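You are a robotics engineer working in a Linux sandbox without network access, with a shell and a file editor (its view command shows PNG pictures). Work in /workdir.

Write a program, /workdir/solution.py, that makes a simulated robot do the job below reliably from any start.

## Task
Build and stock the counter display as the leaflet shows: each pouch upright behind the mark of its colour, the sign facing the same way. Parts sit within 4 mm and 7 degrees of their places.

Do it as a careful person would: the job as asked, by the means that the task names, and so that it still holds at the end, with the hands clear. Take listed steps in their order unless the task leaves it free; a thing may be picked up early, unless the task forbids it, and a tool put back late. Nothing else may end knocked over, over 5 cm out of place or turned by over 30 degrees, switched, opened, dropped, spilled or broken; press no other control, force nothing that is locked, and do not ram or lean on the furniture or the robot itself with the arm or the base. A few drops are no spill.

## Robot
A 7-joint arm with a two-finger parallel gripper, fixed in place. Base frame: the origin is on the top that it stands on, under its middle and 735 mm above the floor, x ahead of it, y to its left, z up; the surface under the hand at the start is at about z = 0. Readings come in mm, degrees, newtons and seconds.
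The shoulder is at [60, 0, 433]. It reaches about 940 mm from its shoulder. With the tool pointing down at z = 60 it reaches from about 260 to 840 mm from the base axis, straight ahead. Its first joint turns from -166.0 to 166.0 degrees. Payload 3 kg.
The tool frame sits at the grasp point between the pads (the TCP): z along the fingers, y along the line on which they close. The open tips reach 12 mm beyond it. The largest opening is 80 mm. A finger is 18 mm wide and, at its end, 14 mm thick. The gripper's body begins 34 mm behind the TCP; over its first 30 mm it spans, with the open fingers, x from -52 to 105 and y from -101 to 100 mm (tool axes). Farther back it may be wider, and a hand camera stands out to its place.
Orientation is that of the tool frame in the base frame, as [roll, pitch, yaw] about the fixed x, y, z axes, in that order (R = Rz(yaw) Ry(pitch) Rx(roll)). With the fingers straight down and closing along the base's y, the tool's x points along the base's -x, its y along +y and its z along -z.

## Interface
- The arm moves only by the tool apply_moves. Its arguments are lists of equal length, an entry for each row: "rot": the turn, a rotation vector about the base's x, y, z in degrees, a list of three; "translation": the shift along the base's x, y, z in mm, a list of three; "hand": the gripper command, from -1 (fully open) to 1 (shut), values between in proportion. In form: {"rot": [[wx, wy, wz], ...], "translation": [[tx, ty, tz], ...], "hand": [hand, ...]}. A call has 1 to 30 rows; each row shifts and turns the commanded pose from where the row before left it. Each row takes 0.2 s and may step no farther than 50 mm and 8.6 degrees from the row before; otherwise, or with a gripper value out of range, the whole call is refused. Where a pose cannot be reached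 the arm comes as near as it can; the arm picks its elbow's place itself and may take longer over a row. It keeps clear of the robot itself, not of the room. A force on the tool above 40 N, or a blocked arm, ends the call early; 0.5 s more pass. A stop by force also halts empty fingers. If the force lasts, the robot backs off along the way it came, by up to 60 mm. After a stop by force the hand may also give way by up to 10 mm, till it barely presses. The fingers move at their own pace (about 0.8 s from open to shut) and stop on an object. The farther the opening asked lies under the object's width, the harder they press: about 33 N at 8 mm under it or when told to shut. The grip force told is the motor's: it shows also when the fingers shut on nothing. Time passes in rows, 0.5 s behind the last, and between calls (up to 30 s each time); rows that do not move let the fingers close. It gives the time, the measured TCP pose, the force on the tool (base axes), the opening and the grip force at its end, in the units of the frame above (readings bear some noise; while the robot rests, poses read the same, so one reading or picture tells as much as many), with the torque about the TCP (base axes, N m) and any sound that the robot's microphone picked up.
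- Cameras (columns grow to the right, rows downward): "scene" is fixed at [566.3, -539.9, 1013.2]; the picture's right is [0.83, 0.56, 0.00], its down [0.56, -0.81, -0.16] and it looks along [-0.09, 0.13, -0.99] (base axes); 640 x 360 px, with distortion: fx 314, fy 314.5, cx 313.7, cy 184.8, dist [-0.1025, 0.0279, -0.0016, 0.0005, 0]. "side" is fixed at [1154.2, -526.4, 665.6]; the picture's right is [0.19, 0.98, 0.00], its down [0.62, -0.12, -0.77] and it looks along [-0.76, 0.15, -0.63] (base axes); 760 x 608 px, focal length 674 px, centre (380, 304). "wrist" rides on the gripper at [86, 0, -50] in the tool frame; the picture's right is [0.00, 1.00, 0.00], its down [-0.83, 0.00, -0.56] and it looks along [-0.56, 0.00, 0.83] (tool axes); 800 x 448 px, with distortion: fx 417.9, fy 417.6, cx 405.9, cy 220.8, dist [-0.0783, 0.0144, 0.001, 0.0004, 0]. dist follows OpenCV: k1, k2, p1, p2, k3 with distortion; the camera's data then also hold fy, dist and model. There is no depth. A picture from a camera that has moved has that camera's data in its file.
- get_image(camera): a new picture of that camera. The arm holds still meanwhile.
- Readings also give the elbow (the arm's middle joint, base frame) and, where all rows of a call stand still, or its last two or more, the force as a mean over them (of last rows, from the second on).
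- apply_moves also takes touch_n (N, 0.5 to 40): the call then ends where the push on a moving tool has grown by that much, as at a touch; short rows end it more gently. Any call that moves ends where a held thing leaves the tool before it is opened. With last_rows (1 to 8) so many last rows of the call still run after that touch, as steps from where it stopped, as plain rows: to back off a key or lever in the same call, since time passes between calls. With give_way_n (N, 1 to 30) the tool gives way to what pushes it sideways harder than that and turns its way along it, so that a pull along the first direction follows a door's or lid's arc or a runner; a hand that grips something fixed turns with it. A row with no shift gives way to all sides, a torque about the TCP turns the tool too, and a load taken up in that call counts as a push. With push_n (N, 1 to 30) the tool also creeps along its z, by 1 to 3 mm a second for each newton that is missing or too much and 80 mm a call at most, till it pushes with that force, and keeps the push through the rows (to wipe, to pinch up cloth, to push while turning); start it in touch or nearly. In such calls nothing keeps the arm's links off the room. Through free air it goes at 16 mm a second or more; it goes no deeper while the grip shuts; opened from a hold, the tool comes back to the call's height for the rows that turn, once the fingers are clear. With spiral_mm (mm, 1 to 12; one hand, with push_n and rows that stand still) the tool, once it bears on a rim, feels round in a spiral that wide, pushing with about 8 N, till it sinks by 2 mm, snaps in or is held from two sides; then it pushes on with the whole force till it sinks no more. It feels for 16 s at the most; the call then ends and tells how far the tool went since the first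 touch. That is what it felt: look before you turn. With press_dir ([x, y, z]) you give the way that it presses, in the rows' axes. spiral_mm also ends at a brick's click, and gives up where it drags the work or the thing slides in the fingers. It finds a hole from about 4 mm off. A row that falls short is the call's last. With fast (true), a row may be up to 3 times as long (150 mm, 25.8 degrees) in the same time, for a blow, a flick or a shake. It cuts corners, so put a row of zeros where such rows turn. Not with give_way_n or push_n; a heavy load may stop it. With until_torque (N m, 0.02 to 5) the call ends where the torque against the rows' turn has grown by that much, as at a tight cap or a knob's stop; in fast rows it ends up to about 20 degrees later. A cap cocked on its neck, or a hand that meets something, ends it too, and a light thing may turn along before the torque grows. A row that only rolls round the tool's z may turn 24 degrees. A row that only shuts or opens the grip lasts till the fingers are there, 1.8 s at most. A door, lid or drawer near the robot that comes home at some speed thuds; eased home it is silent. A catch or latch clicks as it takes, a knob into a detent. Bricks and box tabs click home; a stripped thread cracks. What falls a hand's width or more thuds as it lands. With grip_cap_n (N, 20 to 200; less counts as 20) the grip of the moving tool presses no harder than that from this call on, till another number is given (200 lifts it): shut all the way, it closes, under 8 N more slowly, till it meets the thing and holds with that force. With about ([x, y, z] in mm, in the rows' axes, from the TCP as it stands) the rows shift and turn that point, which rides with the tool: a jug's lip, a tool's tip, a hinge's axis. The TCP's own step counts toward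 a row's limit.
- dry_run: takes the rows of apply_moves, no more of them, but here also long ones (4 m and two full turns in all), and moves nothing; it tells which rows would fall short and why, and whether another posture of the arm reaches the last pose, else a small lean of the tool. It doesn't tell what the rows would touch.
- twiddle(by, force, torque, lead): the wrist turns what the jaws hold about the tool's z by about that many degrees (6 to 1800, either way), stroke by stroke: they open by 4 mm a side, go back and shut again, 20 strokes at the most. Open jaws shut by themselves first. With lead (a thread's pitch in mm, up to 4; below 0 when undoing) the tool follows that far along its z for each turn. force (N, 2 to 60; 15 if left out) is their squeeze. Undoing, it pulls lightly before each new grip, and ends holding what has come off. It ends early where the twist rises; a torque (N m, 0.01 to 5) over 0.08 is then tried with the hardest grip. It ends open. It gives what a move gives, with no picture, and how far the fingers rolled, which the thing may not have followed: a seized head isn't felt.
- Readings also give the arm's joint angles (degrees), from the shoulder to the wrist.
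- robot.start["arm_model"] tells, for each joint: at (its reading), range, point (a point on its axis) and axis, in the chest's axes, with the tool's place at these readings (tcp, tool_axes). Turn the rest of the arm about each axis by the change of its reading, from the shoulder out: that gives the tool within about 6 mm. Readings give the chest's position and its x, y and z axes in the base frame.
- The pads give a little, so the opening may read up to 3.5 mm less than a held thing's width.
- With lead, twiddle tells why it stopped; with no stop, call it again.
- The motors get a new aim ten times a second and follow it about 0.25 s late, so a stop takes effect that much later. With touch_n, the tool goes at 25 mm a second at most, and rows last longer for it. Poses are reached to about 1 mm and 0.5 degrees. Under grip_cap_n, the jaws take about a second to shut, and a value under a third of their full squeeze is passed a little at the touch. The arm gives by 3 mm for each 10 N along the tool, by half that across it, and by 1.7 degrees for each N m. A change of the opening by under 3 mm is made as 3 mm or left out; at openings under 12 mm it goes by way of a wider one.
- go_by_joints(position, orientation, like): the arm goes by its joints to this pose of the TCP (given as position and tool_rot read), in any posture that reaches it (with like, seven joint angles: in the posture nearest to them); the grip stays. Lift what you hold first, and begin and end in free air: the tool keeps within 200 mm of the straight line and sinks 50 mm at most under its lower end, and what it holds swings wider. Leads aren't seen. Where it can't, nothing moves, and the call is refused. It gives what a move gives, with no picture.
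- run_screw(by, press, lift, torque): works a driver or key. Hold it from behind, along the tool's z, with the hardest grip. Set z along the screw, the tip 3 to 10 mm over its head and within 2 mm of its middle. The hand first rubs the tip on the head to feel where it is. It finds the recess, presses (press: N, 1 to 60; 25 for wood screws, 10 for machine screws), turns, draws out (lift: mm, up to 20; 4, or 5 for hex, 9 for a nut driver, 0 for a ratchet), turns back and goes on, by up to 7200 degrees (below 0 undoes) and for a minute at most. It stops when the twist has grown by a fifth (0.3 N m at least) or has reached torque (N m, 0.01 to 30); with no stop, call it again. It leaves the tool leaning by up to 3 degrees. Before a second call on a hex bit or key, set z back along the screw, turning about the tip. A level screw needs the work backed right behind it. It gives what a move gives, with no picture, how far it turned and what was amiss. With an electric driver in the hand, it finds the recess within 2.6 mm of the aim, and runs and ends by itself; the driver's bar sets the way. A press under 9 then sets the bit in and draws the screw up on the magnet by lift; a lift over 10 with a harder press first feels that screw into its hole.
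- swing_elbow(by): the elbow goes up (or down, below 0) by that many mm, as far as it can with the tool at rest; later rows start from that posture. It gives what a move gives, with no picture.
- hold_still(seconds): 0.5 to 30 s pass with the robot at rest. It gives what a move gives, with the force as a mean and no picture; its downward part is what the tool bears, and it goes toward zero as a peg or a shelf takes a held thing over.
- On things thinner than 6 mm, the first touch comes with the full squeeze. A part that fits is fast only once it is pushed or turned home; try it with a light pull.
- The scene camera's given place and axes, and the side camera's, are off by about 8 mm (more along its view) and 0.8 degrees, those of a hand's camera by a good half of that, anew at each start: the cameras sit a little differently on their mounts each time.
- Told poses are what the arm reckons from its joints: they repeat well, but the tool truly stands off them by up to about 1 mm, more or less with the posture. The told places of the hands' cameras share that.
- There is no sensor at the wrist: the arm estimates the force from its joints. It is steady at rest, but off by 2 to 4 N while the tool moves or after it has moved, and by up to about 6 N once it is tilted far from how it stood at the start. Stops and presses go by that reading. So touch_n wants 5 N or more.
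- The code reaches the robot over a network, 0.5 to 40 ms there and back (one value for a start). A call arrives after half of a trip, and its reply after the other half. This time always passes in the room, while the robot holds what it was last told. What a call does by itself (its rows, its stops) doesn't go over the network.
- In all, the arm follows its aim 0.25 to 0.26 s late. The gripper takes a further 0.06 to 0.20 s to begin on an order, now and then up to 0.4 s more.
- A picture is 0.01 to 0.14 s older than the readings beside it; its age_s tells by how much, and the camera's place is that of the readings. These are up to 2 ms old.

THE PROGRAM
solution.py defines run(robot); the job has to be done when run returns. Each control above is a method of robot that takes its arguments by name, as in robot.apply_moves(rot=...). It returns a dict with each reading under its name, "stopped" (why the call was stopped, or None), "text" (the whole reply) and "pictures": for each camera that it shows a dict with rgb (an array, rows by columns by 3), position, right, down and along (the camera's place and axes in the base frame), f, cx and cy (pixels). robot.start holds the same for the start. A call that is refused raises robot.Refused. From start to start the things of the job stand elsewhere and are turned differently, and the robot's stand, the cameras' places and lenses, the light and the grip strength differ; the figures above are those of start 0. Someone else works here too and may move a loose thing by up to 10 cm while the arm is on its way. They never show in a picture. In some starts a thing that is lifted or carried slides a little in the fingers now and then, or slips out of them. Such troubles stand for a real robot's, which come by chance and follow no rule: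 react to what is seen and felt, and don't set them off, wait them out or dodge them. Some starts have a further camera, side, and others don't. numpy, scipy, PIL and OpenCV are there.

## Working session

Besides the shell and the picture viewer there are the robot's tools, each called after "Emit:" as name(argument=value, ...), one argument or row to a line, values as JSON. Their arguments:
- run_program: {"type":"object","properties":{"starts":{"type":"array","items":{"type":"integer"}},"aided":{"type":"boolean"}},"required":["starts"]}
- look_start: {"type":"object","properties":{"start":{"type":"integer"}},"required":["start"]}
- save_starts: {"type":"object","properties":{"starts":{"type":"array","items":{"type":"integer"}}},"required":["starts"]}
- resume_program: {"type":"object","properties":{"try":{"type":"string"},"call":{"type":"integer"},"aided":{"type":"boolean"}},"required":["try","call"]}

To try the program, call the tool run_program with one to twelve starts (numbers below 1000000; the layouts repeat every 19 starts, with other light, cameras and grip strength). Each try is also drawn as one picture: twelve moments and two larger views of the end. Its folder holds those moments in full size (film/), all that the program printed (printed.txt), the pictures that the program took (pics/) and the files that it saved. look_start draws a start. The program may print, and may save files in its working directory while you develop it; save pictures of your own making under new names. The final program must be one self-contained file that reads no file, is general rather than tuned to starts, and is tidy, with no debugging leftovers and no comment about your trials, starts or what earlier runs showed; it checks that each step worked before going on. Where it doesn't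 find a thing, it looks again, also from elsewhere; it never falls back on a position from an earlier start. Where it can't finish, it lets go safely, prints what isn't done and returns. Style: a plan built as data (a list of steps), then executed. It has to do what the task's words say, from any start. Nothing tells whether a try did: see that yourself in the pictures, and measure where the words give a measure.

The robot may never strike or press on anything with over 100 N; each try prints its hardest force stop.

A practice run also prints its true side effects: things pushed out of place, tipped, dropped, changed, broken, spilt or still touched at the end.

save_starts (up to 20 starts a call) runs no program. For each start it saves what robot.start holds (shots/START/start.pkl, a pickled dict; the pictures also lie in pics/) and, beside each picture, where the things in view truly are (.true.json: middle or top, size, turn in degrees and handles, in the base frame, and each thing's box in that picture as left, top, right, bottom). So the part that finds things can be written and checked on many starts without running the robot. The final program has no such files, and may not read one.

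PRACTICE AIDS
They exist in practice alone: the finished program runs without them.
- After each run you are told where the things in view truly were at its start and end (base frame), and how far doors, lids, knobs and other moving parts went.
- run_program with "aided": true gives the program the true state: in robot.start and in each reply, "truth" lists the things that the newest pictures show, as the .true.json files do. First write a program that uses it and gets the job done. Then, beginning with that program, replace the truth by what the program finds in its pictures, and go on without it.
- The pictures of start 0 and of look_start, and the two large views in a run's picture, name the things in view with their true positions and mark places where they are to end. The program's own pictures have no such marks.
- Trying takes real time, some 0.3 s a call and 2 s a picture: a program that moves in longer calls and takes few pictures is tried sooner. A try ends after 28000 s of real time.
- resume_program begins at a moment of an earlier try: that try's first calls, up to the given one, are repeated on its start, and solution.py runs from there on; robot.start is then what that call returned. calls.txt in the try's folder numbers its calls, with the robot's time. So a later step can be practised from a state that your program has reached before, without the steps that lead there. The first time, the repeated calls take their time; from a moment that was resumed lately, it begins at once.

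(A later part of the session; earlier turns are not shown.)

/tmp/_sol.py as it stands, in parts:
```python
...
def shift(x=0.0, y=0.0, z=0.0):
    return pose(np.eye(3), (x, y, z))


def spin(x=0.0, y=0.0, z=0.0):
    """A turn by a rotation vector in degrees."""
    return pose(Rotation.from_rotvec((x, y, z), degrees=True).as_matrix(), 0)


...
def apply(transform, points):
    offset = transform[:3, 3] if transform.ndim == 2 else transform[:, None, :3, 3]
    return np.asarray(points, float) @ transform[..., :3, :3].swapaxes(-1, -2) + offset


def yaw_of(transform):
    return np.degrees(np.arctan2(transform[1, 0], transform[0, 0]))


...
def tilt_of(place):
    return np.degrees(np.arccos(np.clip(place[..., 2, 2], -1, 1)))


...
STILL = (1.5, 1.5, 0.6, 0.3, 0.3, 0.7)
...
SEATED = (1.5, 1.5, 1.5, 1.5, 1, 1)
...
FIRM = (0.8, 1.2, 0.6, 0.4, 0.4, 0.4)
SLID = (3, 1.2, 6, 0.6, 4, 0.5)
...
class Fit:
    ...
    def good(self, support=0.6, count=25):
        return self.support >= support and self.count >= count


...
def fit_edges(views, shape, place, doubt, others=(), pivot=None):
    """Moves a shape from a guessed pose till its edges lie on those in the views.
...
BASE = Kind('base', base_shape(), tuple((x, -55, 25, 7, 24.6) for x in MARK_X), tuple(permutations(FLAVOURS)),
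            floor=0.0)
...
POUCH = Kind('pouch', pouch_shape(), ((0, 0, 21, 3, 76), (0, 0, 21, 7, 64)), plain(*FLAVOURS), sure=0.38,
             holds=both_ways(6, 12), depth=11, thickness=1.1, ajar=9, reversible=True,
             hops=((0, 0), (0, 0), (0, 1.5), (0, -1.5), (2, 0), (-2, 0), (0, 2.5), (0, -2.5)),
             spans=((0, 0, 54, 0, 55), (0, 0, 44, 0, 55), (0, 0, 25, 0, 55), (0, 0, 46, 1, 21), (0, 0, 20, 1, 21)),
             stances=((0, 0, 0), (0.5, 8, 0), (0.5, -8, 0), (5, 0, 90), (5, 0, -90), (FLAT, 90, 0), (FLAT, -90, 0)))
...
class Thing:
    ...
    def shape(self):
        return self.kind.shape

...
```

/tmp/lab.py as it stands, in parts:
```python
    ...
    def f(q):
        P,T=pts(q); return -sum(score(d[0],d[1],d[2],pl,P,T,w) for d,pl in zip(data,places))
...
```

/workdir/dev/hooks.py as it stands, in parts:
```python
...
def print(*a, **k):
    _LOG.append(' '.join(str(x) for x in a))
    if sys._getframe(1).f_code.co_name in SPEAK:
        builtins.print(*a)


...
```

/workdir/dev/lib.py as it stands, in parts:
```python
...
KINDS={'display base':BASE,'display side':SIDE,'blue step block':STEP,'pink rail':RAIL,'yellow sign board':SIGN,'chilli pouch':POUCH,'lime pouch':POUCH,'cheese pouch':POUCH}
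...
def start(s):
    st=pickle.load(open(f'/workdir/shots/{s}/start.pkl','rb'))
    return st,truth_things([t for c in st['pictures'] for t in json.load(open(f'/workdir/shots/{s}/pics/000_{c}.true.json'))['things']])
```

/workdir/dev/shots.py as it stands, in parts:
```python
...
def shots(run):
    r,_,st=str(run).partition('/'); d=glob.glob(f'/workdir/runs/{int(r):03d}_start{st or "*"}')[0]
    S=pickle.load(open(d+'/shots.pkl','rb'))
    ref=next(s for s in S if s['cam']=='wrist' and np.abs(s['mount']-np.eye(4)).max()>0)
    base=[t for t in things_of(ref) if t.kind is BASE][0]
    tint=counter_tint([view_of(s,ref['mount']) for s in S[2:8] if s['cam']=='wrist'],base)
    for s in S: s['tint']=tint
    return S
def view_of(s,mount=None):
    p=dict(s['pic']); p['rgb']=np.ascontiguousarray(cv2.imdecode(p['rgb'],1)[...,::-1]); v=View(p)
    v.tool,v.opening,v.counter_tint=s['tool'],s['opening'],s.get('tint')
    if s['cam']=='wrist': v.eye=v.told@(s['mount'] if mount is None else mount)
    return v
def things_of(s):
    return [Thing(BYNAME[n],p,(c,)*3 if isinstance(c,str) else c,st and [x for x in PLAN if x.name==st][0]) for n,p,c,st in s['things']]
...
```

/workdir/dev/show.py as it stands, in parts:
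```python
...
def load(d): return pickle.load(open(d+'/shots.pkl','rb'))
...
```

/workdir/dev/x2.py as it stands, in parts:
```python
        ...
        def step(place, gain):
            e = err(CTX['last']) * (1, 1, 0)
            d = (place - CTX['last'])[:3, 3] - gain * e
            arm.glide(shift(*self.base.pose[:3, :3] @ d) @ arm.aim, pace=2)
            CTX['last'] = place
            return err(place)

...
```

View /tmp/v.png

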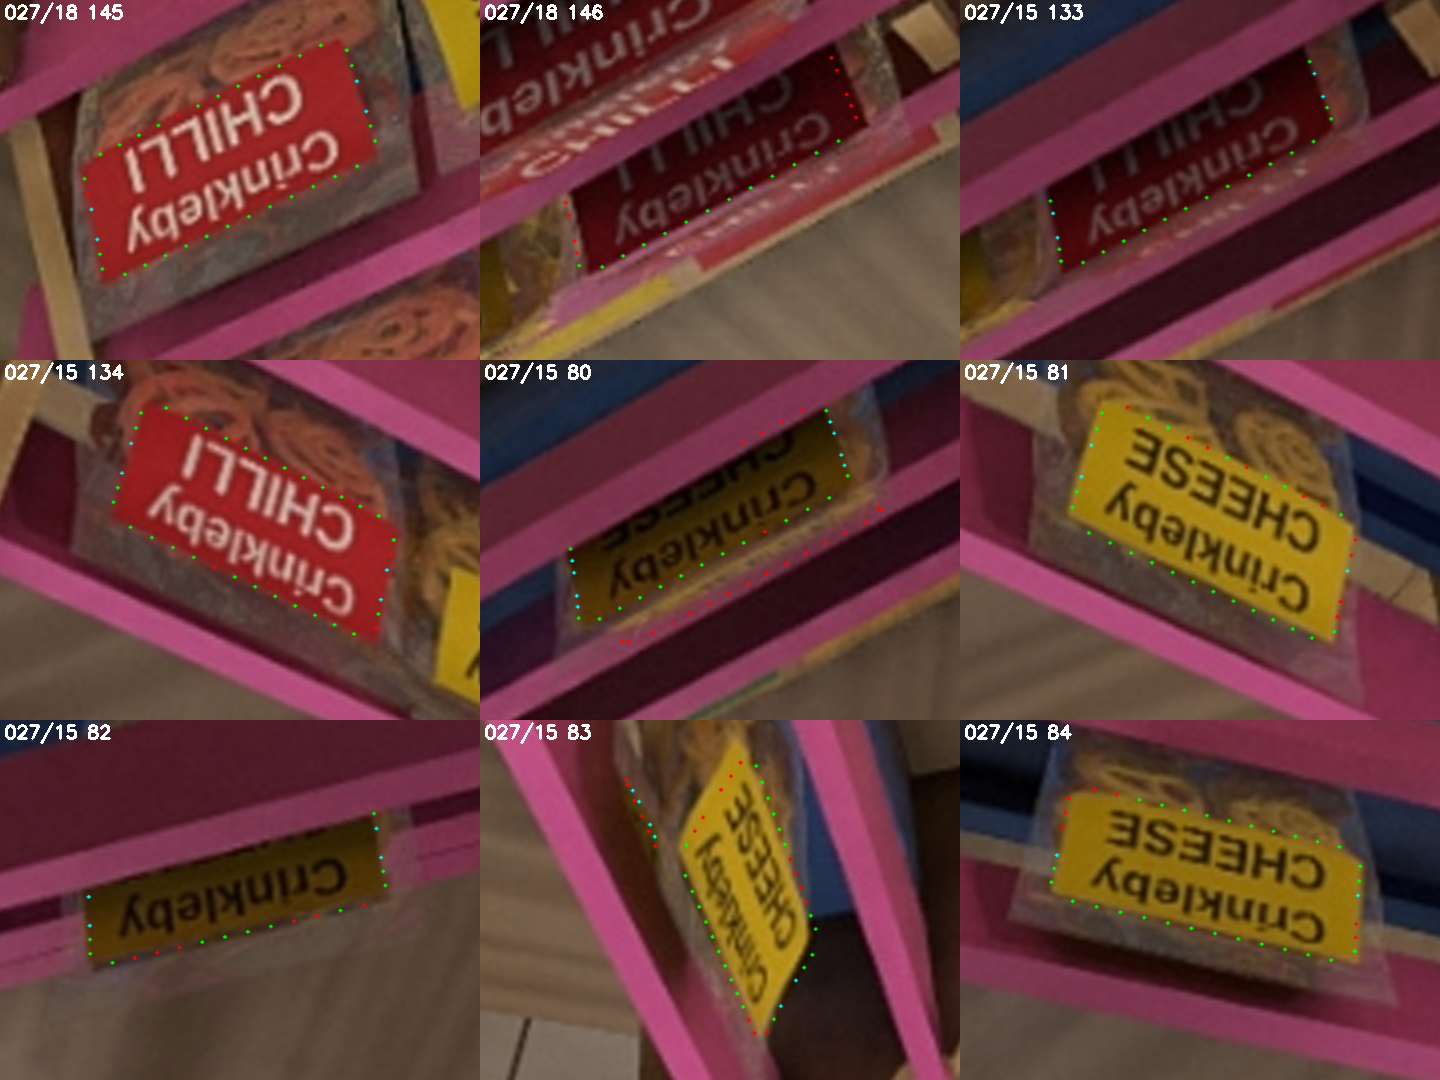

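```bash
cd /workdir; sed -n '474,490p' runs/027_start15/calls.txt | cut -c1-260; cat > dev/judge.py <<'E'
"""judged pouch offsets against the truth, with variants"""
import sys; sys.path.insert(0,'/workdir/dev')
from shots import *
import copy
def true_base(S,yaw):
    est=[]
    for s in S[-12:]:
        tr=s['truth'] or []
        b=[t for t in tr if t['name']=='display base']; sd=[t for t in tr if t['name']=='display side' and abs(t['centre'][2]-94)<1]
        if b and len(sd)==2: est=[b[0]['centre'][:2],np.mean([t['centre'][:2] for t in sd],0),np.mean([t['centre'][:2] for t in sd],0)]
    return shift(*np.mean(est,0))@spin(z=yaw) if len(est) else None
def variants(V,T,part):
    base=[t for t in T if t.kind is BASE][0]; O=[t for t in T if t is not part]; OB=[t for t in T if t is not base]
    def rel(f,bp): return apply(inv(bp)@f.pose,POUCH.shape.middle)-apply(shift(*part.step.seat),POUCH.shape.middle)
    bf=fit_edges(V,BASE.shape,base.pose,STILL,OB,BASE.axes); bp=bf.pose if bf.good(.65) else base.pose
    p0=bp@inv(base.pose)@part.pose; out=[]
    out.append(rel(fit_edges(V,POUCH.shape,p0,SEATED,O),bp))
    out.append(rel(fit_edges(V,POUCH.shape,p0,(2.5,1.5,1,.4,.4,1),O),bp))
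    for doubt in ((1,1,1,.1,.1,.1),(1,1,1,.3,.3,.3)):
        W=[]
        for v in V:
            w=copy.copy(v); f=fit_edges([v],BASE.shape,bp,doubt,OB,shift(*part.step.seat)@shift(z=70))
            if f.good(.6): w.eye=bp@inv(f.pose)@v.eye
            W.append(w)
        out.append(rel(fit_edges(W,POUCH.shape,p0,(2.5,1.5,1,.4,.4,1),O),bp))
    return out,bp
E=[]
for run in sys.argv[1:]:
    S=shots(run); rows=[]
    for i,s in enumerate(S[:-3]):
        if s['held'] and s['held'][0]=='pouch' and not S[i+1]['held'] and 'inspect' in S[i+1]['stack']:
            n=S[i+1]; T=things_of(n); part=T[-1]; V=[view_of(S[k]) for k in (i+1,i+2) if 'inspect' in S[k]['stack']]
            out,bp=variants(V,T,part); B=true_base(S,yaw_of(bp))
            if B is None: continue
            want=apply(shift(*part.step.seat),POUCH.shape.middle)
            tr=min((apply(inv(B),t['centre'])-want for t in n['truth'] if KINDS.get(t['name']) is POUCH),key=np.linalg.norm)
            rows.append(np.array(out)-tr)
    if rows:
        rows=np.array(rows); E.append(rows); print(run,'mean x',rows[:,:,0].mean(0),'y',rows[:,:,1].mean(0),'worst x',np.abs(rows[:,:,0]).max(0))
A=np.vstack(E); C=np.vstack([e-e.mean(0) for e in E])
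print(len(A),'rms\n',np.sqrt((A**2).mean(0)).T,'\nwithin run\n',np.sqrt((C**2).mean(0)).T)
E
python3 dev/judge.py 027/7 027/8 027/15 027/17 027/18 027/26 020/7 020/8 020/17 020/18
```

```text
474 798.5 s apply_moves
475 802.8 s apply_moves
476 803.5 s apply_moves
477 804.3 s apply_moves
478 805.0 s apply_moves
479 805.7 s apply_moves
480 806.4 s apply_moves
481 807.2 s apply_moves
482 807.9 s apply_moves
483 808.9 s hold_still
484 809.0 s get_image
485 811.0 s apply_moves
486 812.1 s apply_moves
487 814.2 s apply_moves
488 817.0 s go_by_joints
489 818.0 s hold_still
490 818.0 s get_image
027/7 mean x [0.7  0.65 0.36 0.36] y [-0.56 -0.45 -0.57 -0.73] worst x [1.01 0.99 0.86 0.67]
027/8 mean x [-0.39 -0.27 -0.23 -0.18] y [-0.04  0.35  0.33  0.32] worst x [0.63 0.54 0.48 0.49]
027/15 mean x [0.69 0.44 0.2  0.42] y [-0.7  -0.39 -0.38 -0.48] worst x [1.51 1.08 0.99 1.26]
027/17 mean x [0.26 0.07 0.14 0.1 ] y [-1.09 -0.43 -0.54 -0.48] worst x [0.75 0.64 0.72 0.68]
027/18 mean x [-0.09 -0.65 -0.53 -0.64] y [ 0.33 -0.03 -0.09  0.06] worst x [5.65 2.35 1.52 1.94]
027/26 mean x [0.15 0.1  0.1  0.06] y [-0.41 -0.41 -0.48 -0.49] worst x [1.36 0.79 0.79 0.72]
020/7 mean x [ 0.26 -0.27 -0.25 -0.31] y [-0.31 -0.21 -0.14 -0.15] worst x [2.52 1.45 1.37 1.2 ]
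020/8 mean x [-0.32 -0.25 -0.18 -0.13] y [-0.99 -0.7  -1.12 -0.77] worst x [1.87 1.53 1.15 1.53]
020/17 mean x [-0.07  0.15  0.23  0.26] y [-0.1  -0.64 -0.5  -0.52] worst x [1.09 1.29 1.48 1.42]
020/18 mean x [-1.19 -0.7  -0.56 -0.54] y [-0.6  -0.38 -0.32 -0.36] worst x [5.25 1.42 1.4  1.42]
67 rms
 [[1.26 0.71 0.63 0.68]
 [1.03 0.82 0.93 0.87]
 [1.8  2.16 2.19 2.18]] 
within run
 [[1.15 0.58 0.54 0.58]
 [0.84 0.7  0.78 0.73]
 [1.1  1.34 1.31 1.32]]
```

```bash
cd /workdir; cp solution.py /tmp/sol_keep.py; cat > solution.py <<'E'
def run(robot):
    print(robot.start['text'][:700])
    r = robot.apply_moves(rot=[[0,0,0]], translation=[[0,0,0]], hand=[0.775])
    print(r['text'][:400])
E
python3 - <<'E'
import sys; sys.path.insert(0,'/workdir/dev')
from shots import *
S=shots('027/15')
for i in (101,102): print(S[i]['call'],S[i]['tool'])
E
```

```text
472 [[  0.23   0.97   0.03 549.6 ]
 [  0.96  -0.23   0.13  -3.  ]
 [  0.14  -0.    -0.99 261.  ]
 [  0.     0.     0.     1.  ]]
484 [[  0.23   0.97   0.04 550.1 ]
 [  0.96  -0.23   0.14  -3.1 ]
 [  0.14   0.    -0.99 160.  ]
 [  0.     0.     0.     1.  ]]
```

Emit:
resume_program(
  try="027_start15",
  call=486,
)

```text
start 15: the program ran to its end; ended at 813 s after 1 calls; force stops 0; side effects: none; picture: runs/028_start15/film.png
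truly, at the start (base frame, mm): display base middle [541.0, -2.0, 12.0], turned -103.0 degrees; display side middle [687.0, -329.0, 90.0], turned 132.0 degrees; display side middle [627.0, -262.0, 90.0], turned 132.0 degrees; blue step block middle [370.0, 259.0, 37.0], turned 132.0 degrees; pink rail middle [812.0, -150.0, 24.0], turned 132.0 degrees; pink rail middle [782.0, -176.0, 24.0], turned 132.0 degrees; pink rail middle [752.0, -203.0, 24.0], turned 132.0 degrees; yellow sign board middle [723.0, -230.0, 40.0], turned 132.0 degrees; chilli pouch middle [377.0, 158.0, 52.0], turned 132.0 degrees; lime pouch middle [323.0, 217.0, 52.0], turned 132.0 degrees; cheese pouch middle [270.0, 277.0, 52.0], turned 132.0 degrees; cheese pouch middle [317.0, 104.0, 52.0], turned 132.0 degrees; chilli pouch middle [264.0, 164.0, 52.0], turned 132.0 degrees; lime pouch middle [210.0, 223.0, 52.0], turned 132.0 degrees; counter display leaflet middle [292.0, -238.0, 133.0], turned 139.0 degrees; display parts tray middle [719.0, -233.0, 13.0], turned 132.0 degrees
truly, at the end (base frame, mm): display base middle [541.0, -2.0, 12.0], turned -103.0 degrees; display side middle [519.0, -94.0, 94.0], turned -103.0 degrees; display side middle [562.0, 91.0, 94.0], turned -103.0 degrees; blue step block middle [549.0, -5.0, 47.0], turned -103.0 degrees; pink rail middle [501.0, 7.0, 48.0], turned -103.0 degrees; pink rail middle [533.0, 1.0, 88.0], turned 77.0 degrees; pink rail middle [564.0, -7.0, 123.0], turned 77.0 degrees; yellow sign board middle [723.0, -230.0, 40.0], turned 132.0 degrees; chilli pouch middle [377.0, 158.0, 52.0], turned 132.0 degrees; lime pouch middle [323.0, 217.0, 52.0], turned 132.0 degrees; cheese pouch middle [270.0, 277.0, 52.0], turned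 132.0 degrees; cheese pouch middle [551.0, -6.0, 110.0], turned -104.0 degrees; chilli pouch middle [264.0, 164.0, 52.0], turned 132.0 degrees; lime pouch middle [210.0, 223.0, 52.0], turned 132.0 degrees; display parts tray middle [719.0, -233.0, 13.0], turned 132.0 degrees; counter display leaflet middle [292.0, -238.0, 133.0], turned 139.0 degrees
time: 812.1
position: [547.0, -2.4, 176.2]
tool_rot: [-179.6, -7.3, 76.6]
wrist_force: [0.1, -0.5, 0.9]
torque: [-0.2, -0.23, 0.01]
opening: 8.0
grip_force: 0.1
joint angles: [-1.9, 18.2, 1.6, 139.7, 18.2, 21.8, 86.0]
elbow: [236.9, -4.1, 706.9]
joints allow a turn about the tool's z of: [60.0, -350.0]
chest position: [-0.0, -0.0, 433.0]
chest axes: [[1.0, 0.0, 0.0], [0.0, 1.0, 0.0], [0.0, 0.0, 1.0]]
time: 812.8
position: [547.2, -2.6, 176.1]
tool_rot: [-179.6, -7.3, 76.6]
wrist_force: [0.1, -0.6, 0.8]
mean force: [0.14, -0.56, 0.91]
torque: [-0.19, -0.22, 0.01]
opening: 8.0
grip_force: 0.0
joint angles: [-2.0, 18.2, 1.6, 139.6, 18.3, 21.8, 86.0]
elbow: [236.9, -4.1, 706.9]
joints allow a turn about the tool's z of: [60.0, -350.0]
chest position: [-0.0, -0.0, 433.0]
chest axes: [[1.0, 0.0, 0.0
```

```bash
cd /workdir; cat > solution.py <<'E'
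def run(robot):
    def show(r): print(r['position'], r['stopped'], [l for l in r['text'].split('\n') if not any(l.startswith(k) for k in ('time','position','tool_rot','wrist','torque','opening','grip','joint','elbow','chest','mean'))])
    def mv(t,n): show(robot.apply_moves(rot=[[0,0,0]]*n, translation=[t]*n, hand=[-1]*n))
    mv([20,0,0],20)
    mv([20,0,0],12)
    mv([0,0,0],1)
    mv([-10,0,0],2)
    mv([-20,0,0],10)
    mv([0,0,0],1)
    mv([3,0,0],30)
    mv([3,0,0],30)
    mv([3,0,0],16)
    mv([-10,0,0],2)
    mv([-10,0,0],2)
E
```

```text
(no output)
```

Emit:
run_program(
  starts=[0],
  aided=true,
)

```text
start 0: the program ran to its end; ended at 29 s after 11 calls; force stops 0; side effects: none; picture: runs/029_start0/film.png
truly, at the start (base frame, mm): display base middle [481.0, -293.0, 12.0], turned 82.0 degrees; display side middle [153.0, -216.0, 90.0], turned 4.0 degrees; display side middle [242.0, -211.0, 90.0], turned 4.0 degrees; blue step block middle [730.0, -412.0, 37.0], turned -3.0 degrees; pink rail middle [216.0, -426.0, 24.0], turned 4.0 degrees; pink rail middle [214.0, -386.0, 24.0], turned 4.0 degrees; pink rail middle [211.0, -346.0, 24.0], turned 4.0 degrees; yellow sign board middle [209.0, -306.0, 40.0], turned 4.0 degrees; chilli pouch middle [653.0, -344.0, 52.0], turned -3.0 degrees; lime pouch middle [733.0, -349.0, 52.0], turned -3.0 degrees; cheese pouch middle [813.0, -353.0, 52.0], turned -3.0 degrees; cheese pouch middle [657.0, -265.0, 52.0], turned -3.0 degrees; chilli pouch middle [737.0, -269.0, 52.0], turned -3.0 degrees; lime pouch middle [817.0, -273.0, 52.0], turned -3.0 degrees; display parts tray middle [208.0, -301.0, 13.0], turned 4.0 degrees
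truly, at the end (base frame, mm): display base middle [481.0, -293.0, 12.0], turned 82.0 degrees; display side middle [153.0, -216.0, 90.0], turned 4.0 degrees; display side middle [242.0, -211.0, 90.0], turned 4.0 degrees; blue step block middle [730.0, -412.0, 37.0], turned -3.0 degrees; pink rail middle [216.0, -426.0, 24.0], turned 4.0 degrees; pink rail middle [214.0, -386.0, 24.0], turned 4.0 degrees; pink rail middle [211.0, -346.0, 24.0], turned 4.0 degrees; yellow sign board middle [209.0, -306.0, 40.0], turned 4.0 degrees; chilli pouch middle [653.0, -344.0, 52.0], turned -3.0 degrees; lime pouch middle [733.0, -349.0, 52.0], turned -3.0 degrees; cheese pouch middle [813.0, -353.0, 52.0], turned -3.0 degrees; cheese pouch middle [657.0, -265.0, 52.0], turned -3.0 degrees; chilli pouch middle [737.0, -269.0, 52.0], turned -3.0 degrees; lime pouch middle [817.0, -273.0, 52.0], turned -3.0 degrees; pouch tray middle [735.0, -304.0, 13.0], turned -3.0 degrees
[637.0, -494.9, 349.3] None []
[684.3, -494.9, 349.5] None ['out of reach, approached as far as the arm can: row 3 (row 3: the arm is stretched; short by 13.0 mm and 0.0 degrees)']
[684.0, -494.9, 349.2] None []
[664.3, -494.6, 349.7] None []
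[464.4, -494.0, 349.6] None []
[464.6, -494.2, 349.5] None []
[554.0, -494.8, 349.8] None []
[643.6, -494.3, 349.4] None []
[685.1, -494.0, 349.2] None ['out of reach, approached as far as the arm can: row 15 (row 15: the arm is stretched; short by 4.0 mm and 0.0 degrees)']
[665.1, -494.3, 348.4] None []
[645.0, -493.5, 348.8] None []
```

```bash
cd /workdir; cat > dev/inhand2.py <<'E'
"""collect in-hand pouch fits under several priors -> /tmp/inhand.pkl"""
import sys; sys.path.insert(0,'/workdir/dev')
from shots import *
rows=[]
for run in sys.argv[1:]:
    S=shots(run)
    for i,s in enumerate(S):
        if not(s['held'] and s['held'][0]=='pouch' and s['cam']=='wrist' and s['opening']<3 and s['opening']>0.4): continue
        if not S[i-1]['held']: taken=s['held'][1]
        tr=[t for t in s['truth'] if KINDS.get(t['name']) is POUCH]
        place=s['tool']@inv(taken); mid=apply(place,POUCH.shape.middle)
        t=min(tr,key=lambda t:np.linalg.norm(mid-t['centre']),default=None)
        if t is None or np.linalg.norm(mid-t['centre'])>25: continue
        v=view_of(s); T=things_of(s)
        hang=taken@shift(z=5)@spin(y=math.degrees(math.atan2(-v.tool[2,0],-v.tool[2,2])))
        fits=[fit_edges([v],POUCH.shape,place,d,T,p) for d,p in ((FIRM,taken),(SLID,taken),((.7,1.2,6,.5,2.5,.5),hang),((.7,1.2,6,.5,1,.5),hang),((.7,1.2,6,.5,10,.5),hang))]
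        R=(s['tool']@inv(taken)@hang)[:3,:3]
        rows.append(dict(run=run,i=i,true=R.T@(t['centre']-mid),tilt=t['tilt'],off=apply(taken,(0,0,7))[0],fits=[(R.T@(apply(f.pose,POUCH.shape.middle)-mid),f.support,f.count,tilt_of(f.pose)) for f in fits]))
pickle.dump(rows,open('/tmp/inhand.pkl','wb'))
E
python3 dev/inhand2.py 027/7 027/8 027/15 027/17 027/18 027/26 020/7 020/8 020/17 020/18; python3 - <<'E'
import pickle,numpy as np
np.set_printoptions(precision=1,suppress=True,linewidth=200)
R=pickle.load(open('/tmp/inhand.pkl','rb')); print(len(R))
for r in R:
    f=r['fits']
    if abs(r['true'][2])>2.2 or r['tilt']>1 or max(x[1] for x in f[2:])>f[0][1]+.15:
        print(r['run'],r['i'],'true',r['true'],r['tilt'],'off %.0f'%r['off'],'firm %.2f/%d'%f[0][1:3],*['| %s %.2f t%.0f'%(x[0][[0,2]],x[1],x[3]) for x in f[2:]])
E
```

```text
274
027/7 266 true [-2.3 -0.3  0. ] 0 off -9 firm 0.51/37 | [ 0.2 -0.5] 0.66 t0 | [ 0.2 -0.6] 0.64 t0 | [ 0.2 -0.5] 0.66 t0
027/7 278 true [-3.   0.6  1.8] 1 off 0 firm 0.51/35 | [-1.2  2.4] 0.85 t1 | [-0.4  2.2] 0.83 t0 | [-1.9  2.3] 0.82 t2
027/7 295 true [-2.5 -0.3 -0.2] 0 off 0 firm 0.45/33 | [-0.6 -0.4] 0.55 t1 | [-0.1 -0.7] 0.58 t0 | [-1.  -0.9] 0.65 t2
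027/7 311 true [-2.4  0.5  0.3] 0 off 0 firm 0.63/35 | [ 0.8 -1.2] 0.73 t0 | [ 0.7 -1.3] 0.74 t0 | [-0.4 -1.2] 0.86 t1
027/7 312 true [-2.4  0.4  4.9] 1 off 0 firm 0.29/38 | [0.3 3.8] 0.71 t0 | [0.5 3.8] 0.68 t0 | [0.3 3.8] 0.73 t0
027/7 313 true [-2.8  0.   5.1] 1 off 0 firm 0.36/39 | [-0.1  3.8] 0.59 t0 | [0.3 3.7] 0.54 t0 | [-0.5  3.8] 0.64 t1
027/7 314 true [-2.6  0.2  5.2] 0 off 0 firm 0.21/34 | [-0.   9.1] 0.30 t0 | [ 0.  10.1] 0.27 t0 | [-3.8 10. ] 0.29 t5
027/7 320 true [-1.5  0.7  0.1] 0 off -0 firm 0.60/35 | [ 0.1 -0.8] 0.84 t1 | [ 0.9 -0.9] 0.74 t0 | [ 2.6 -0.4] 0.71 t3
027/7 321 true [-2.6  0.4 -0.4] 0 off -0 firm 0.54/35 | [ 1.5 -1.7] 0.71 t1 | [ 0.8 -0.9] 0.80 t0 | [ 3.3 -1.5] 0.73 t3
027/8 116 true [-0.1 -0.5  0.1] 0 off 0 firm 0.44/36 | [-0.6 -0.2] 0.59 t1 | [0.  0.3] 0.59 t0 | [-3.1 -0.2] 0.66 t4
027/15 99 true [-0.1 -1.1  1.3] 4 off -1 firm 0.50/34 | [0.6 2.7] 0.76 t5 | [0.1 2.7] 0.76 t5 | [1.  2.6] 0.71 t5
027/15 100 true [-2.   0.4  1.7] 1 off -1 firm 0.53/32 | [0.3 0.5] 0.50 t0 | [0.3 1. ] 0.56 t0 | [-3.8  1.7] 0.72 t5
027/15 129 true [-1.3 -0.5  0.3] 0 off 2 firm 0.59/46 | [-0.6 -0.9] 0.67 t1 | [ 0.1 -0.7] 0.70 t0 | [-3.8 -0.8] 0.74 t5
027/15 132 true [-1.  -0.6 -0.6] 1 off 2 firm 0.38/40 | [-0.1  0.2] 0.40 t1 | [-0.   0.2] 0.45 t1 | [-5.2 -1.8] 0.58 t7
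027/15 138 true [-2.2 -1.4 -0.2] 0 off 0 firm 0.56/36 | [ 0.2 -1.7] 0.59 t0 | [-0.1  0.2] 0.66 t0 | [-3.2 -1.2] 0.71 t4
027/15 139 true [-1.6 -0.6  0.1] 0 off 0 firm 0.56/36 | [-1.   0.4] 0.67 t1 | [-0.3  0.4] 0.65 t0 | [-0.7 -1.3] 0.71 t2
027/15 140 true [-1.2 -1.3 -0.1] 0 off 0 firm 0.44/34 | [ 0.7 -0.4] 0.47 t1 | [-0.2 -0.2] 0.53 t0 | [-3.6 -1.2] 0.72 t5
027/15 147 true [-0.5 -0.9 -0.3] 0 off 0 firm 0.58/36 | [ 0.5 -0.3] 0.78 t0 | [0.  0.6] 0.62 t0 | [-2.7 -0.6] 0.76 t5
027/15 156 true [ 1.2  0.2 -0.4] 0 off -0 firm 0.50/36 | [-0.2  0.9] 0.58 t0 | [0.1 0.9] 0.53 t0 | [-2.1  0.9] 0.71 t3
027/17 88 true [-1.2 -0.6 -0.3] 0 off -2 firm 0.48/29 | [-1.9  0.1] 0.64 t2 | [-0.2 -0.1] 0.54 t0 | [-2.6  0.1] 0.68 t3
027/17 90 true [-1.4 -0.9  0.1] 0 off -2 firm 0.54/28 | [-1. -1.] 0.71 t2 | [-0.2 -1.2] 0.68 t1 | [-1.4 -0.8] 0.75 t2
027/17 98 true [-0.7  0.3 -0.9] 0 off -2 firm 0.68/28 | [ 0.2 -2.1] 0.89 t0 | [ 0.4 -2. ] 0.82 t0 | [-1.2 -1.9] 0.82 t2
027/17 114 true [-1.3 -0.4 -0.5] 0 off 0 firm 0.61/36 | [-0.8 -0.7] 0.74 t1 | [ 0.2 -0.7] 0.62 t0 | [-1.8 -1.3] 0.79 t3
027/17 116 true [-0.4  0.3  3.1] 0 off 0 firm 0.61/38 | [-0.8  2.5] 0.83 t1 | [0.1 2.6] 0.87 t0 | [-1.9  2.3] 0.86 t3
027/17 117 true [-0.9  0.6  3.9] 0 off 0 firm 0.32/22 | [-0.3  3.2] 0.43 t0 | [-0.   3.1] 0.41 t0 | [-4.1  2.4] 0.51 t6
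027/17 123 true [-1.8  0.4  0.7] 0 off 0 firm 0.58/36 | [-0.  -0.1] 0.71 t0 | [ 0.4 -0.5] 0.61 t0 | [-2.2 -0.2] 0.79 t3
027/17 133 true [ 0.7 -2.3 -0.8] 0 off 7 firm 0.35/23 | [0.  0.9] 0.33 t3 | [0.2 3.5] 0.52 t3 | [-5.3  0.9] 0.52 t7
027/18 87 true [1.5 0.1 5.4] 3 off -9 firm 0.12/41 | [3.3 5.5] 0.82 t4 | [0.1 4.8] 0.62 t1 | [3.9 5.5] 0.78 t5
027/18 88 true [ 0.9 -0.2  5.6] 3 off -9 firm 0.30/37 | [2.7 5.8] 0.74 t3 | [0.2 4.9] 0.62 t0 | [3.7 5.7] 0.78 t5
027/18 89 true [0.9 0.  5.3] 3 off -9 firm 0.23/43 | [3.4 5.6] 0.67 t4 | [0.1 5. ] 0.54 t0 | [3.8 5.6] 0.68 t5
027/18 96 true [-0.1 -0.1  0.8] 4 off 0 firm 0.56/36 | [0.3 2.9] 0.55 t4 | [0.1 2.7] 0.66 t4 | [4.8 3.2] 0.65 t8
027/18 97 true [-0.4  0.6  0.6] 1 off 0 firm 0.50/36 | [-0.5  0.7] 0.56 t1 | [0.1 0.8] 0.58 t1 | [-2.1  0.5] 0.71 t4
027/18 98 true [0.1 0.5 1.8] 0 off 0 firm 0.45/38 | [-0.   2.5] 0.67 t0 | [0.  2.5] 0.58 t0 | [2.5 2.1] 0.68 t3
027/18 99 true [-0.2  0.2  1.4] 0 off 0 firm 0.39/36 | [-0.3  2.3] 0.53 t1 | [-0.   2.3] 0.51 t0 | [-2.8  2. ] 0.64 t4
027/18 105 true [ 1.3 -0.2 -0.6] 0 off 1 firm 0.50/42 | [-1.6 -1.1] 0.53 t2 | [ 0.2 -1.2] 0.57 t0 | [-3.7 -1.2] 0.69 t6
027/26 89 true [-0.2 -0.2  1.3] 2 off 0 firm 0.47/36 | [-1.   2.5] 0.78 t2 | [-0.2  2.6] 0.72 t2 | [-1.4  2.5] 0.78 t3
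027/26 91 true [-1.6 -0.4  1.1] 0 off 0 firm 0.61/33 | [-0.  1.] 0.71 t0 | [-0.1  1. ] 0.73 t0 | [-6.  -0.5] 0.77 t8
027/26 99 true [-1.   0.2  0.5] 0 off 2 firm 0.56/44 | [-0.8 -0. ] 0.61 t1 | [0.1 0.9] 0.55 t0 | [-2.5  0. ] 0.72 t3
027/26 108 true [-0.9 -0.1 -0.4] 0 off 0 firm 0.53/34 | [-1.2 -0.4] 0.69 t2 | [-0.1 -0.1] 0.59 t0 | [-2.2 -0.5] 0.62 t3
027/26 109 true [-1.6 -0.1 -0.3] 0 off 0 firm 0.54/35 | [-0.8  0.5] 0.71 t1 | [-0.1  0.5] 0.68 t1 | [-1.9  0.1] 0.69 t3
027/26 118 true [-0.6  0.4  1.1] 0 off 0 firm 0.61/36 | [-0.8  1.1] 0.73 t1 | [-0.4  1.1] 0.69 t0 | [-5.8 -0.1] 0.82 t7
027/26 119 true [-0.4 -0.1  6.2] 0 off 0 firm 0.32/38 | [-0.4  8.4] 0.47 t0 | [0.1 8.7] 0.48 t0 | [-1.2  4.7] 0.62 t1
027/26 129 true [-1.4 -0.2  0.2] 0 off -0 firm 0.48/31 | [-0.5 -0.7] 0.61 t0 | [-0.2 -0.7] 0.53 t0 | [-4.3 -1.9] 0.67 t6
020/7 75 true [0.6 0.1 5.9] 4 off -9 firm 0.18/39 | [3.5 5.8] 0.64 t4 | [0.3 6. ] 0.43 t1 | [4.7 6.1] 0.55 t6
020/7 76 true [0.8 0.1 5.4] 0 off -9 firm 0.23/39 | [3.5 5.8] 0.74 t0 | [0.4 5.1] 0.62 t4 | [4.2 6.1] 0.58 t1
020/7 77 true [0.5 0.1 6.1] 0 off -9 firm 0.29/41 | [3.9 5.7] 0.78 t1 | [0.  4.7] 0.58 t4 | [4.2 5.6] 0.77 t1
020/7 84 true [-1.6 -0.2 -0.4] 1 off -2 firm 0.50/40 | [ 0.2 -0.9] 0.55 t1 | [ 0.3 -1. ] 0.52 t1 | [-1.8 -1.3] 0.70 t3
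020/7 116 true [-1.9  1.3  0.4] 0 off 0 firm 0.61/33 | [0.2 0.1] 0.79 t1 | [-0.2  0.4] 0.64 t0 | [-1.3 -0. ] 0.61 t2
020/7 117 true [-1.2 -0.2  0.1] 0 off 0 firm 0.60/30 | [-1.2 -2.5] 0.87 t2 | [ 0. -2.] 0.71 t0 | [-2.  -2.8] 0.87 t3
020/7 118 true [-1.   0.   0.4] 0 off 0 firm 0.57/30 | [-0.9 -2.1] 0.68 t1 | [-0.1 -2. ] 0.61 t1 | [-1.1 -2.4] 0.74 t2
020/7 119 true [-0.8  0.1 -0.7] 0 off 0 firm 0.55/31 | [-0.1 -1.9] 0.74 t0 | [-0.  -1.9] 0.71 t0 | [-1.9 -2.3] 0.80 t3
020/7 125 true [-1.3  0.4  0.2] 0 off 0 firm 0.54/35 | [ 1.3 -0.4] 0.76 t1 | [ 0.5 -0.1] 0.74 t0 | [1.2 0.1] 0.57 t1
020/7 127 true [-0.7  0.4 -0. ] 0 off 0 firm 0.30/33 | [-1.1 -2. ] 0.42 t1 | [-0.1 -1.9] 0.27 t0 | [-2.9 -2.2] 0.52 t4
020/7 128 true [-0.5 -0.3  0. ] 2 off 0 firm 0.33/33 | [-0.6 -1.5] 0.32 t2 | [-0.2 -1.4] 0.33 t2 | [-2.4 -1.7] 0.38 t1
020/7 161 true [-2.1  1.5 -1.1] 3 off 7 firm 0.57/28 | [-0.2 -0. ] 0.54 t4 | [-0.1 -0. ] 0.55 t4 | [-2.1 -0.4] 0.62 t5
020/7 162 true [-0.4  0.3 -0.5] 0 off 7 firm 0.48/25 | [-0.9 -2.6] 0.60 t1 | [-0.2 -2.5] 0.48 t1 | [-2.3 -2.9] 0.64 t3
020/7 163 true [-0.6 -0.2 -0.4] 0 off 7 firm 0.24/25 | [-2.  -3.2] 0.52 t2 | [-0.2 -3.6] 0.36 t0 | [-2.6 -3.1] 0.52 t3
020/7 164 true [-0.9 -0.7 -0.3] 3 off 7 firm 0.44/25 | [-1.5 -2.4] 0.50 t1 | [-0.4 -2.5] 0.46 t3 | [-3.5 -2.5] 0.50 t1
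020/7 170 true [-2.8  0.6  0.6] 0 off 0 firm 0.63/35 | [ 1.2 -1.2] 0.74 t1 | [ 0.9 -1.2] 0.77 t0 | [ 1.2 -1.1] 0.79 t1
020/7 213 true [-0.7  1.6  0.9] 3 off 7 firm 0.35/34 | [0.8 4.3] 0.52 t5 | [0.3 4.3] 0.52 t5 | [0.9 4.3] 0.52 t5
020/7 214 true [ 0.7 -0.6  1. ] 2 off 7 firm 0.71/28 | [0.4 0.6] 0.60 t1 | [0.2 0.6] 0.57 t1 | [0.5 0.6] 0.57 t1
020/8 86 true [-0.1  0.3  0.3] 0 off -1 firm 0.23/40 | [ 0.1 -4.1] 0.39 t0 | [-0.1 -4.2] 0.37 t0 | [ 2.9 -3.4] 0.42 t4
020/8 108 true [ 0.6  0.2 -0.2] 0 off -0 firm 0.53/36 | [-0.5 -0. ] 0.71 t1 | [-0.   0.3] 0.63 t0 | [-2.8 -0.3] 0.71 t4
020/8 119 true [ 0.9 -0.5 -0.1] 0 off -1 firm 0.57/44 | [0.8 1.4] 0.75 t1 | [-0.2  1.4] 0.72 t1 | [1.3 1.4] 0.73 t2
020/8 126 true [0.5 0.3 0.1] 0 off -1 firm 0.47/30 | [-1.9  0.6] 0.62 t3 | [-0.1  0.2] 0.50 t0 | [-2.6  0.5] 0.59 t4
020/8 137 true [-0.   0.3 -0.1] 0 off -0 firm 0.42/36 | [-0.9 -0.3] 0.56 t2 | [ 0.2 -0.1] 0.47 t0 | [-1.8 -0.6] 0.59 t3
020/17 103 true [-0.8 -0.8 -0.8] 0 off 2 firm 0.63/46 | [-1.  -1.2] 0.82 t2 | [ 0.1 -0.9] 0.75 t0 | [-3.7 -1.5] 0.84 t5
020/17 113 true [-1.4 -1.2 -0.4] 0 off -2 firm 0.46/28 | [-2.2 -0.9] 0.68 t3 | [-0.2 -1. ] 0.57 t0 | [-2.8 -0.8] 0.68 t4
020/17 114 true [-1.5 -1.   5. ] 0 off -2 firm 0.25/32 | [-1.3  3.8] 0.50 t2 | [-0.4  3.9] 0.53 t1 | [-2.  4.] 0.53 t3
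020/17 135 true [-1.7 -0.6 -0.6] 0 off -2 firm 0.50/28 | [ 0.2 -1.4] 0.68 t0 | [ 0.3 -0.7] 0.61 t0 | [ 0.1 -1.3] 0.71 t1
020/17 137 true [-0.3  0.5 -0.9] 0 off -2 firm 0.57/28 | [ 0.2 -2.9] 0.82 t0 | [ 0.2 -2.9] 0.75 t0 | [-1.7 -2.7] 0.82 t2
020/17 138 true [-0.4  0.6 -0.8] 0 off -2 firm 0.46/28 | [-1.4 -2.1] 0.64 t2 | [-0.3 -1.9] 0.54 t0 | [-1.9 -2. ] 0.64 t3
020/17 153 true [-1.6  0.   0.4] 0 off 0 firm 0.67/36 | [-1.  -0.3] 0.76 t2 | [ 0.2 -0.4] 0.75 t0 | [-3.7 -0.6] 0.82 t5
020/17 154 true [-1.4 -0.8  0.2] 0 off 0 firm 0.47/36 | [-0.8 -0.9] 0.65 t1 | [ 0.2 -0.9] 0.61 t0 | [-1.8 -0.9] 0.68 t2
020/17 163 true [-1.2 -0.5  0.3] 0 off 0 firm 0.61/36 | [-0.5 -0.5] 0.71 t1 | [ 0.5 -0.8] 0.72 t0 | [-0.9 -0.7] 0.79 t2
020/18 106 true [ 1.3 -0.1  0.5] 0 off 1 firm 0.50/44 | [-0.9 -0.2] 0.50 t2 | [0.2 0.3] 0.65 t0 | [-2.3 -0.2] 0.52 t3
020/18 133 true [ 1.  -0.6  0.2] 0 off 0 firm 0.43/37 | [-1.6  1.4] 0.56 t2 | [0.  1.6] 0.39 t0 | [-2.9  1.3] 0.61 t4
020/18 148 true [ 0.4  0.8 -0.3] 0 off 1 firm 0.52/42 | [ 0.6 -0.5] 0.66 t0 | [ 0.6 -0.8] 0.69 t0 | [-2.5 -0.9] 0.63 t4
```

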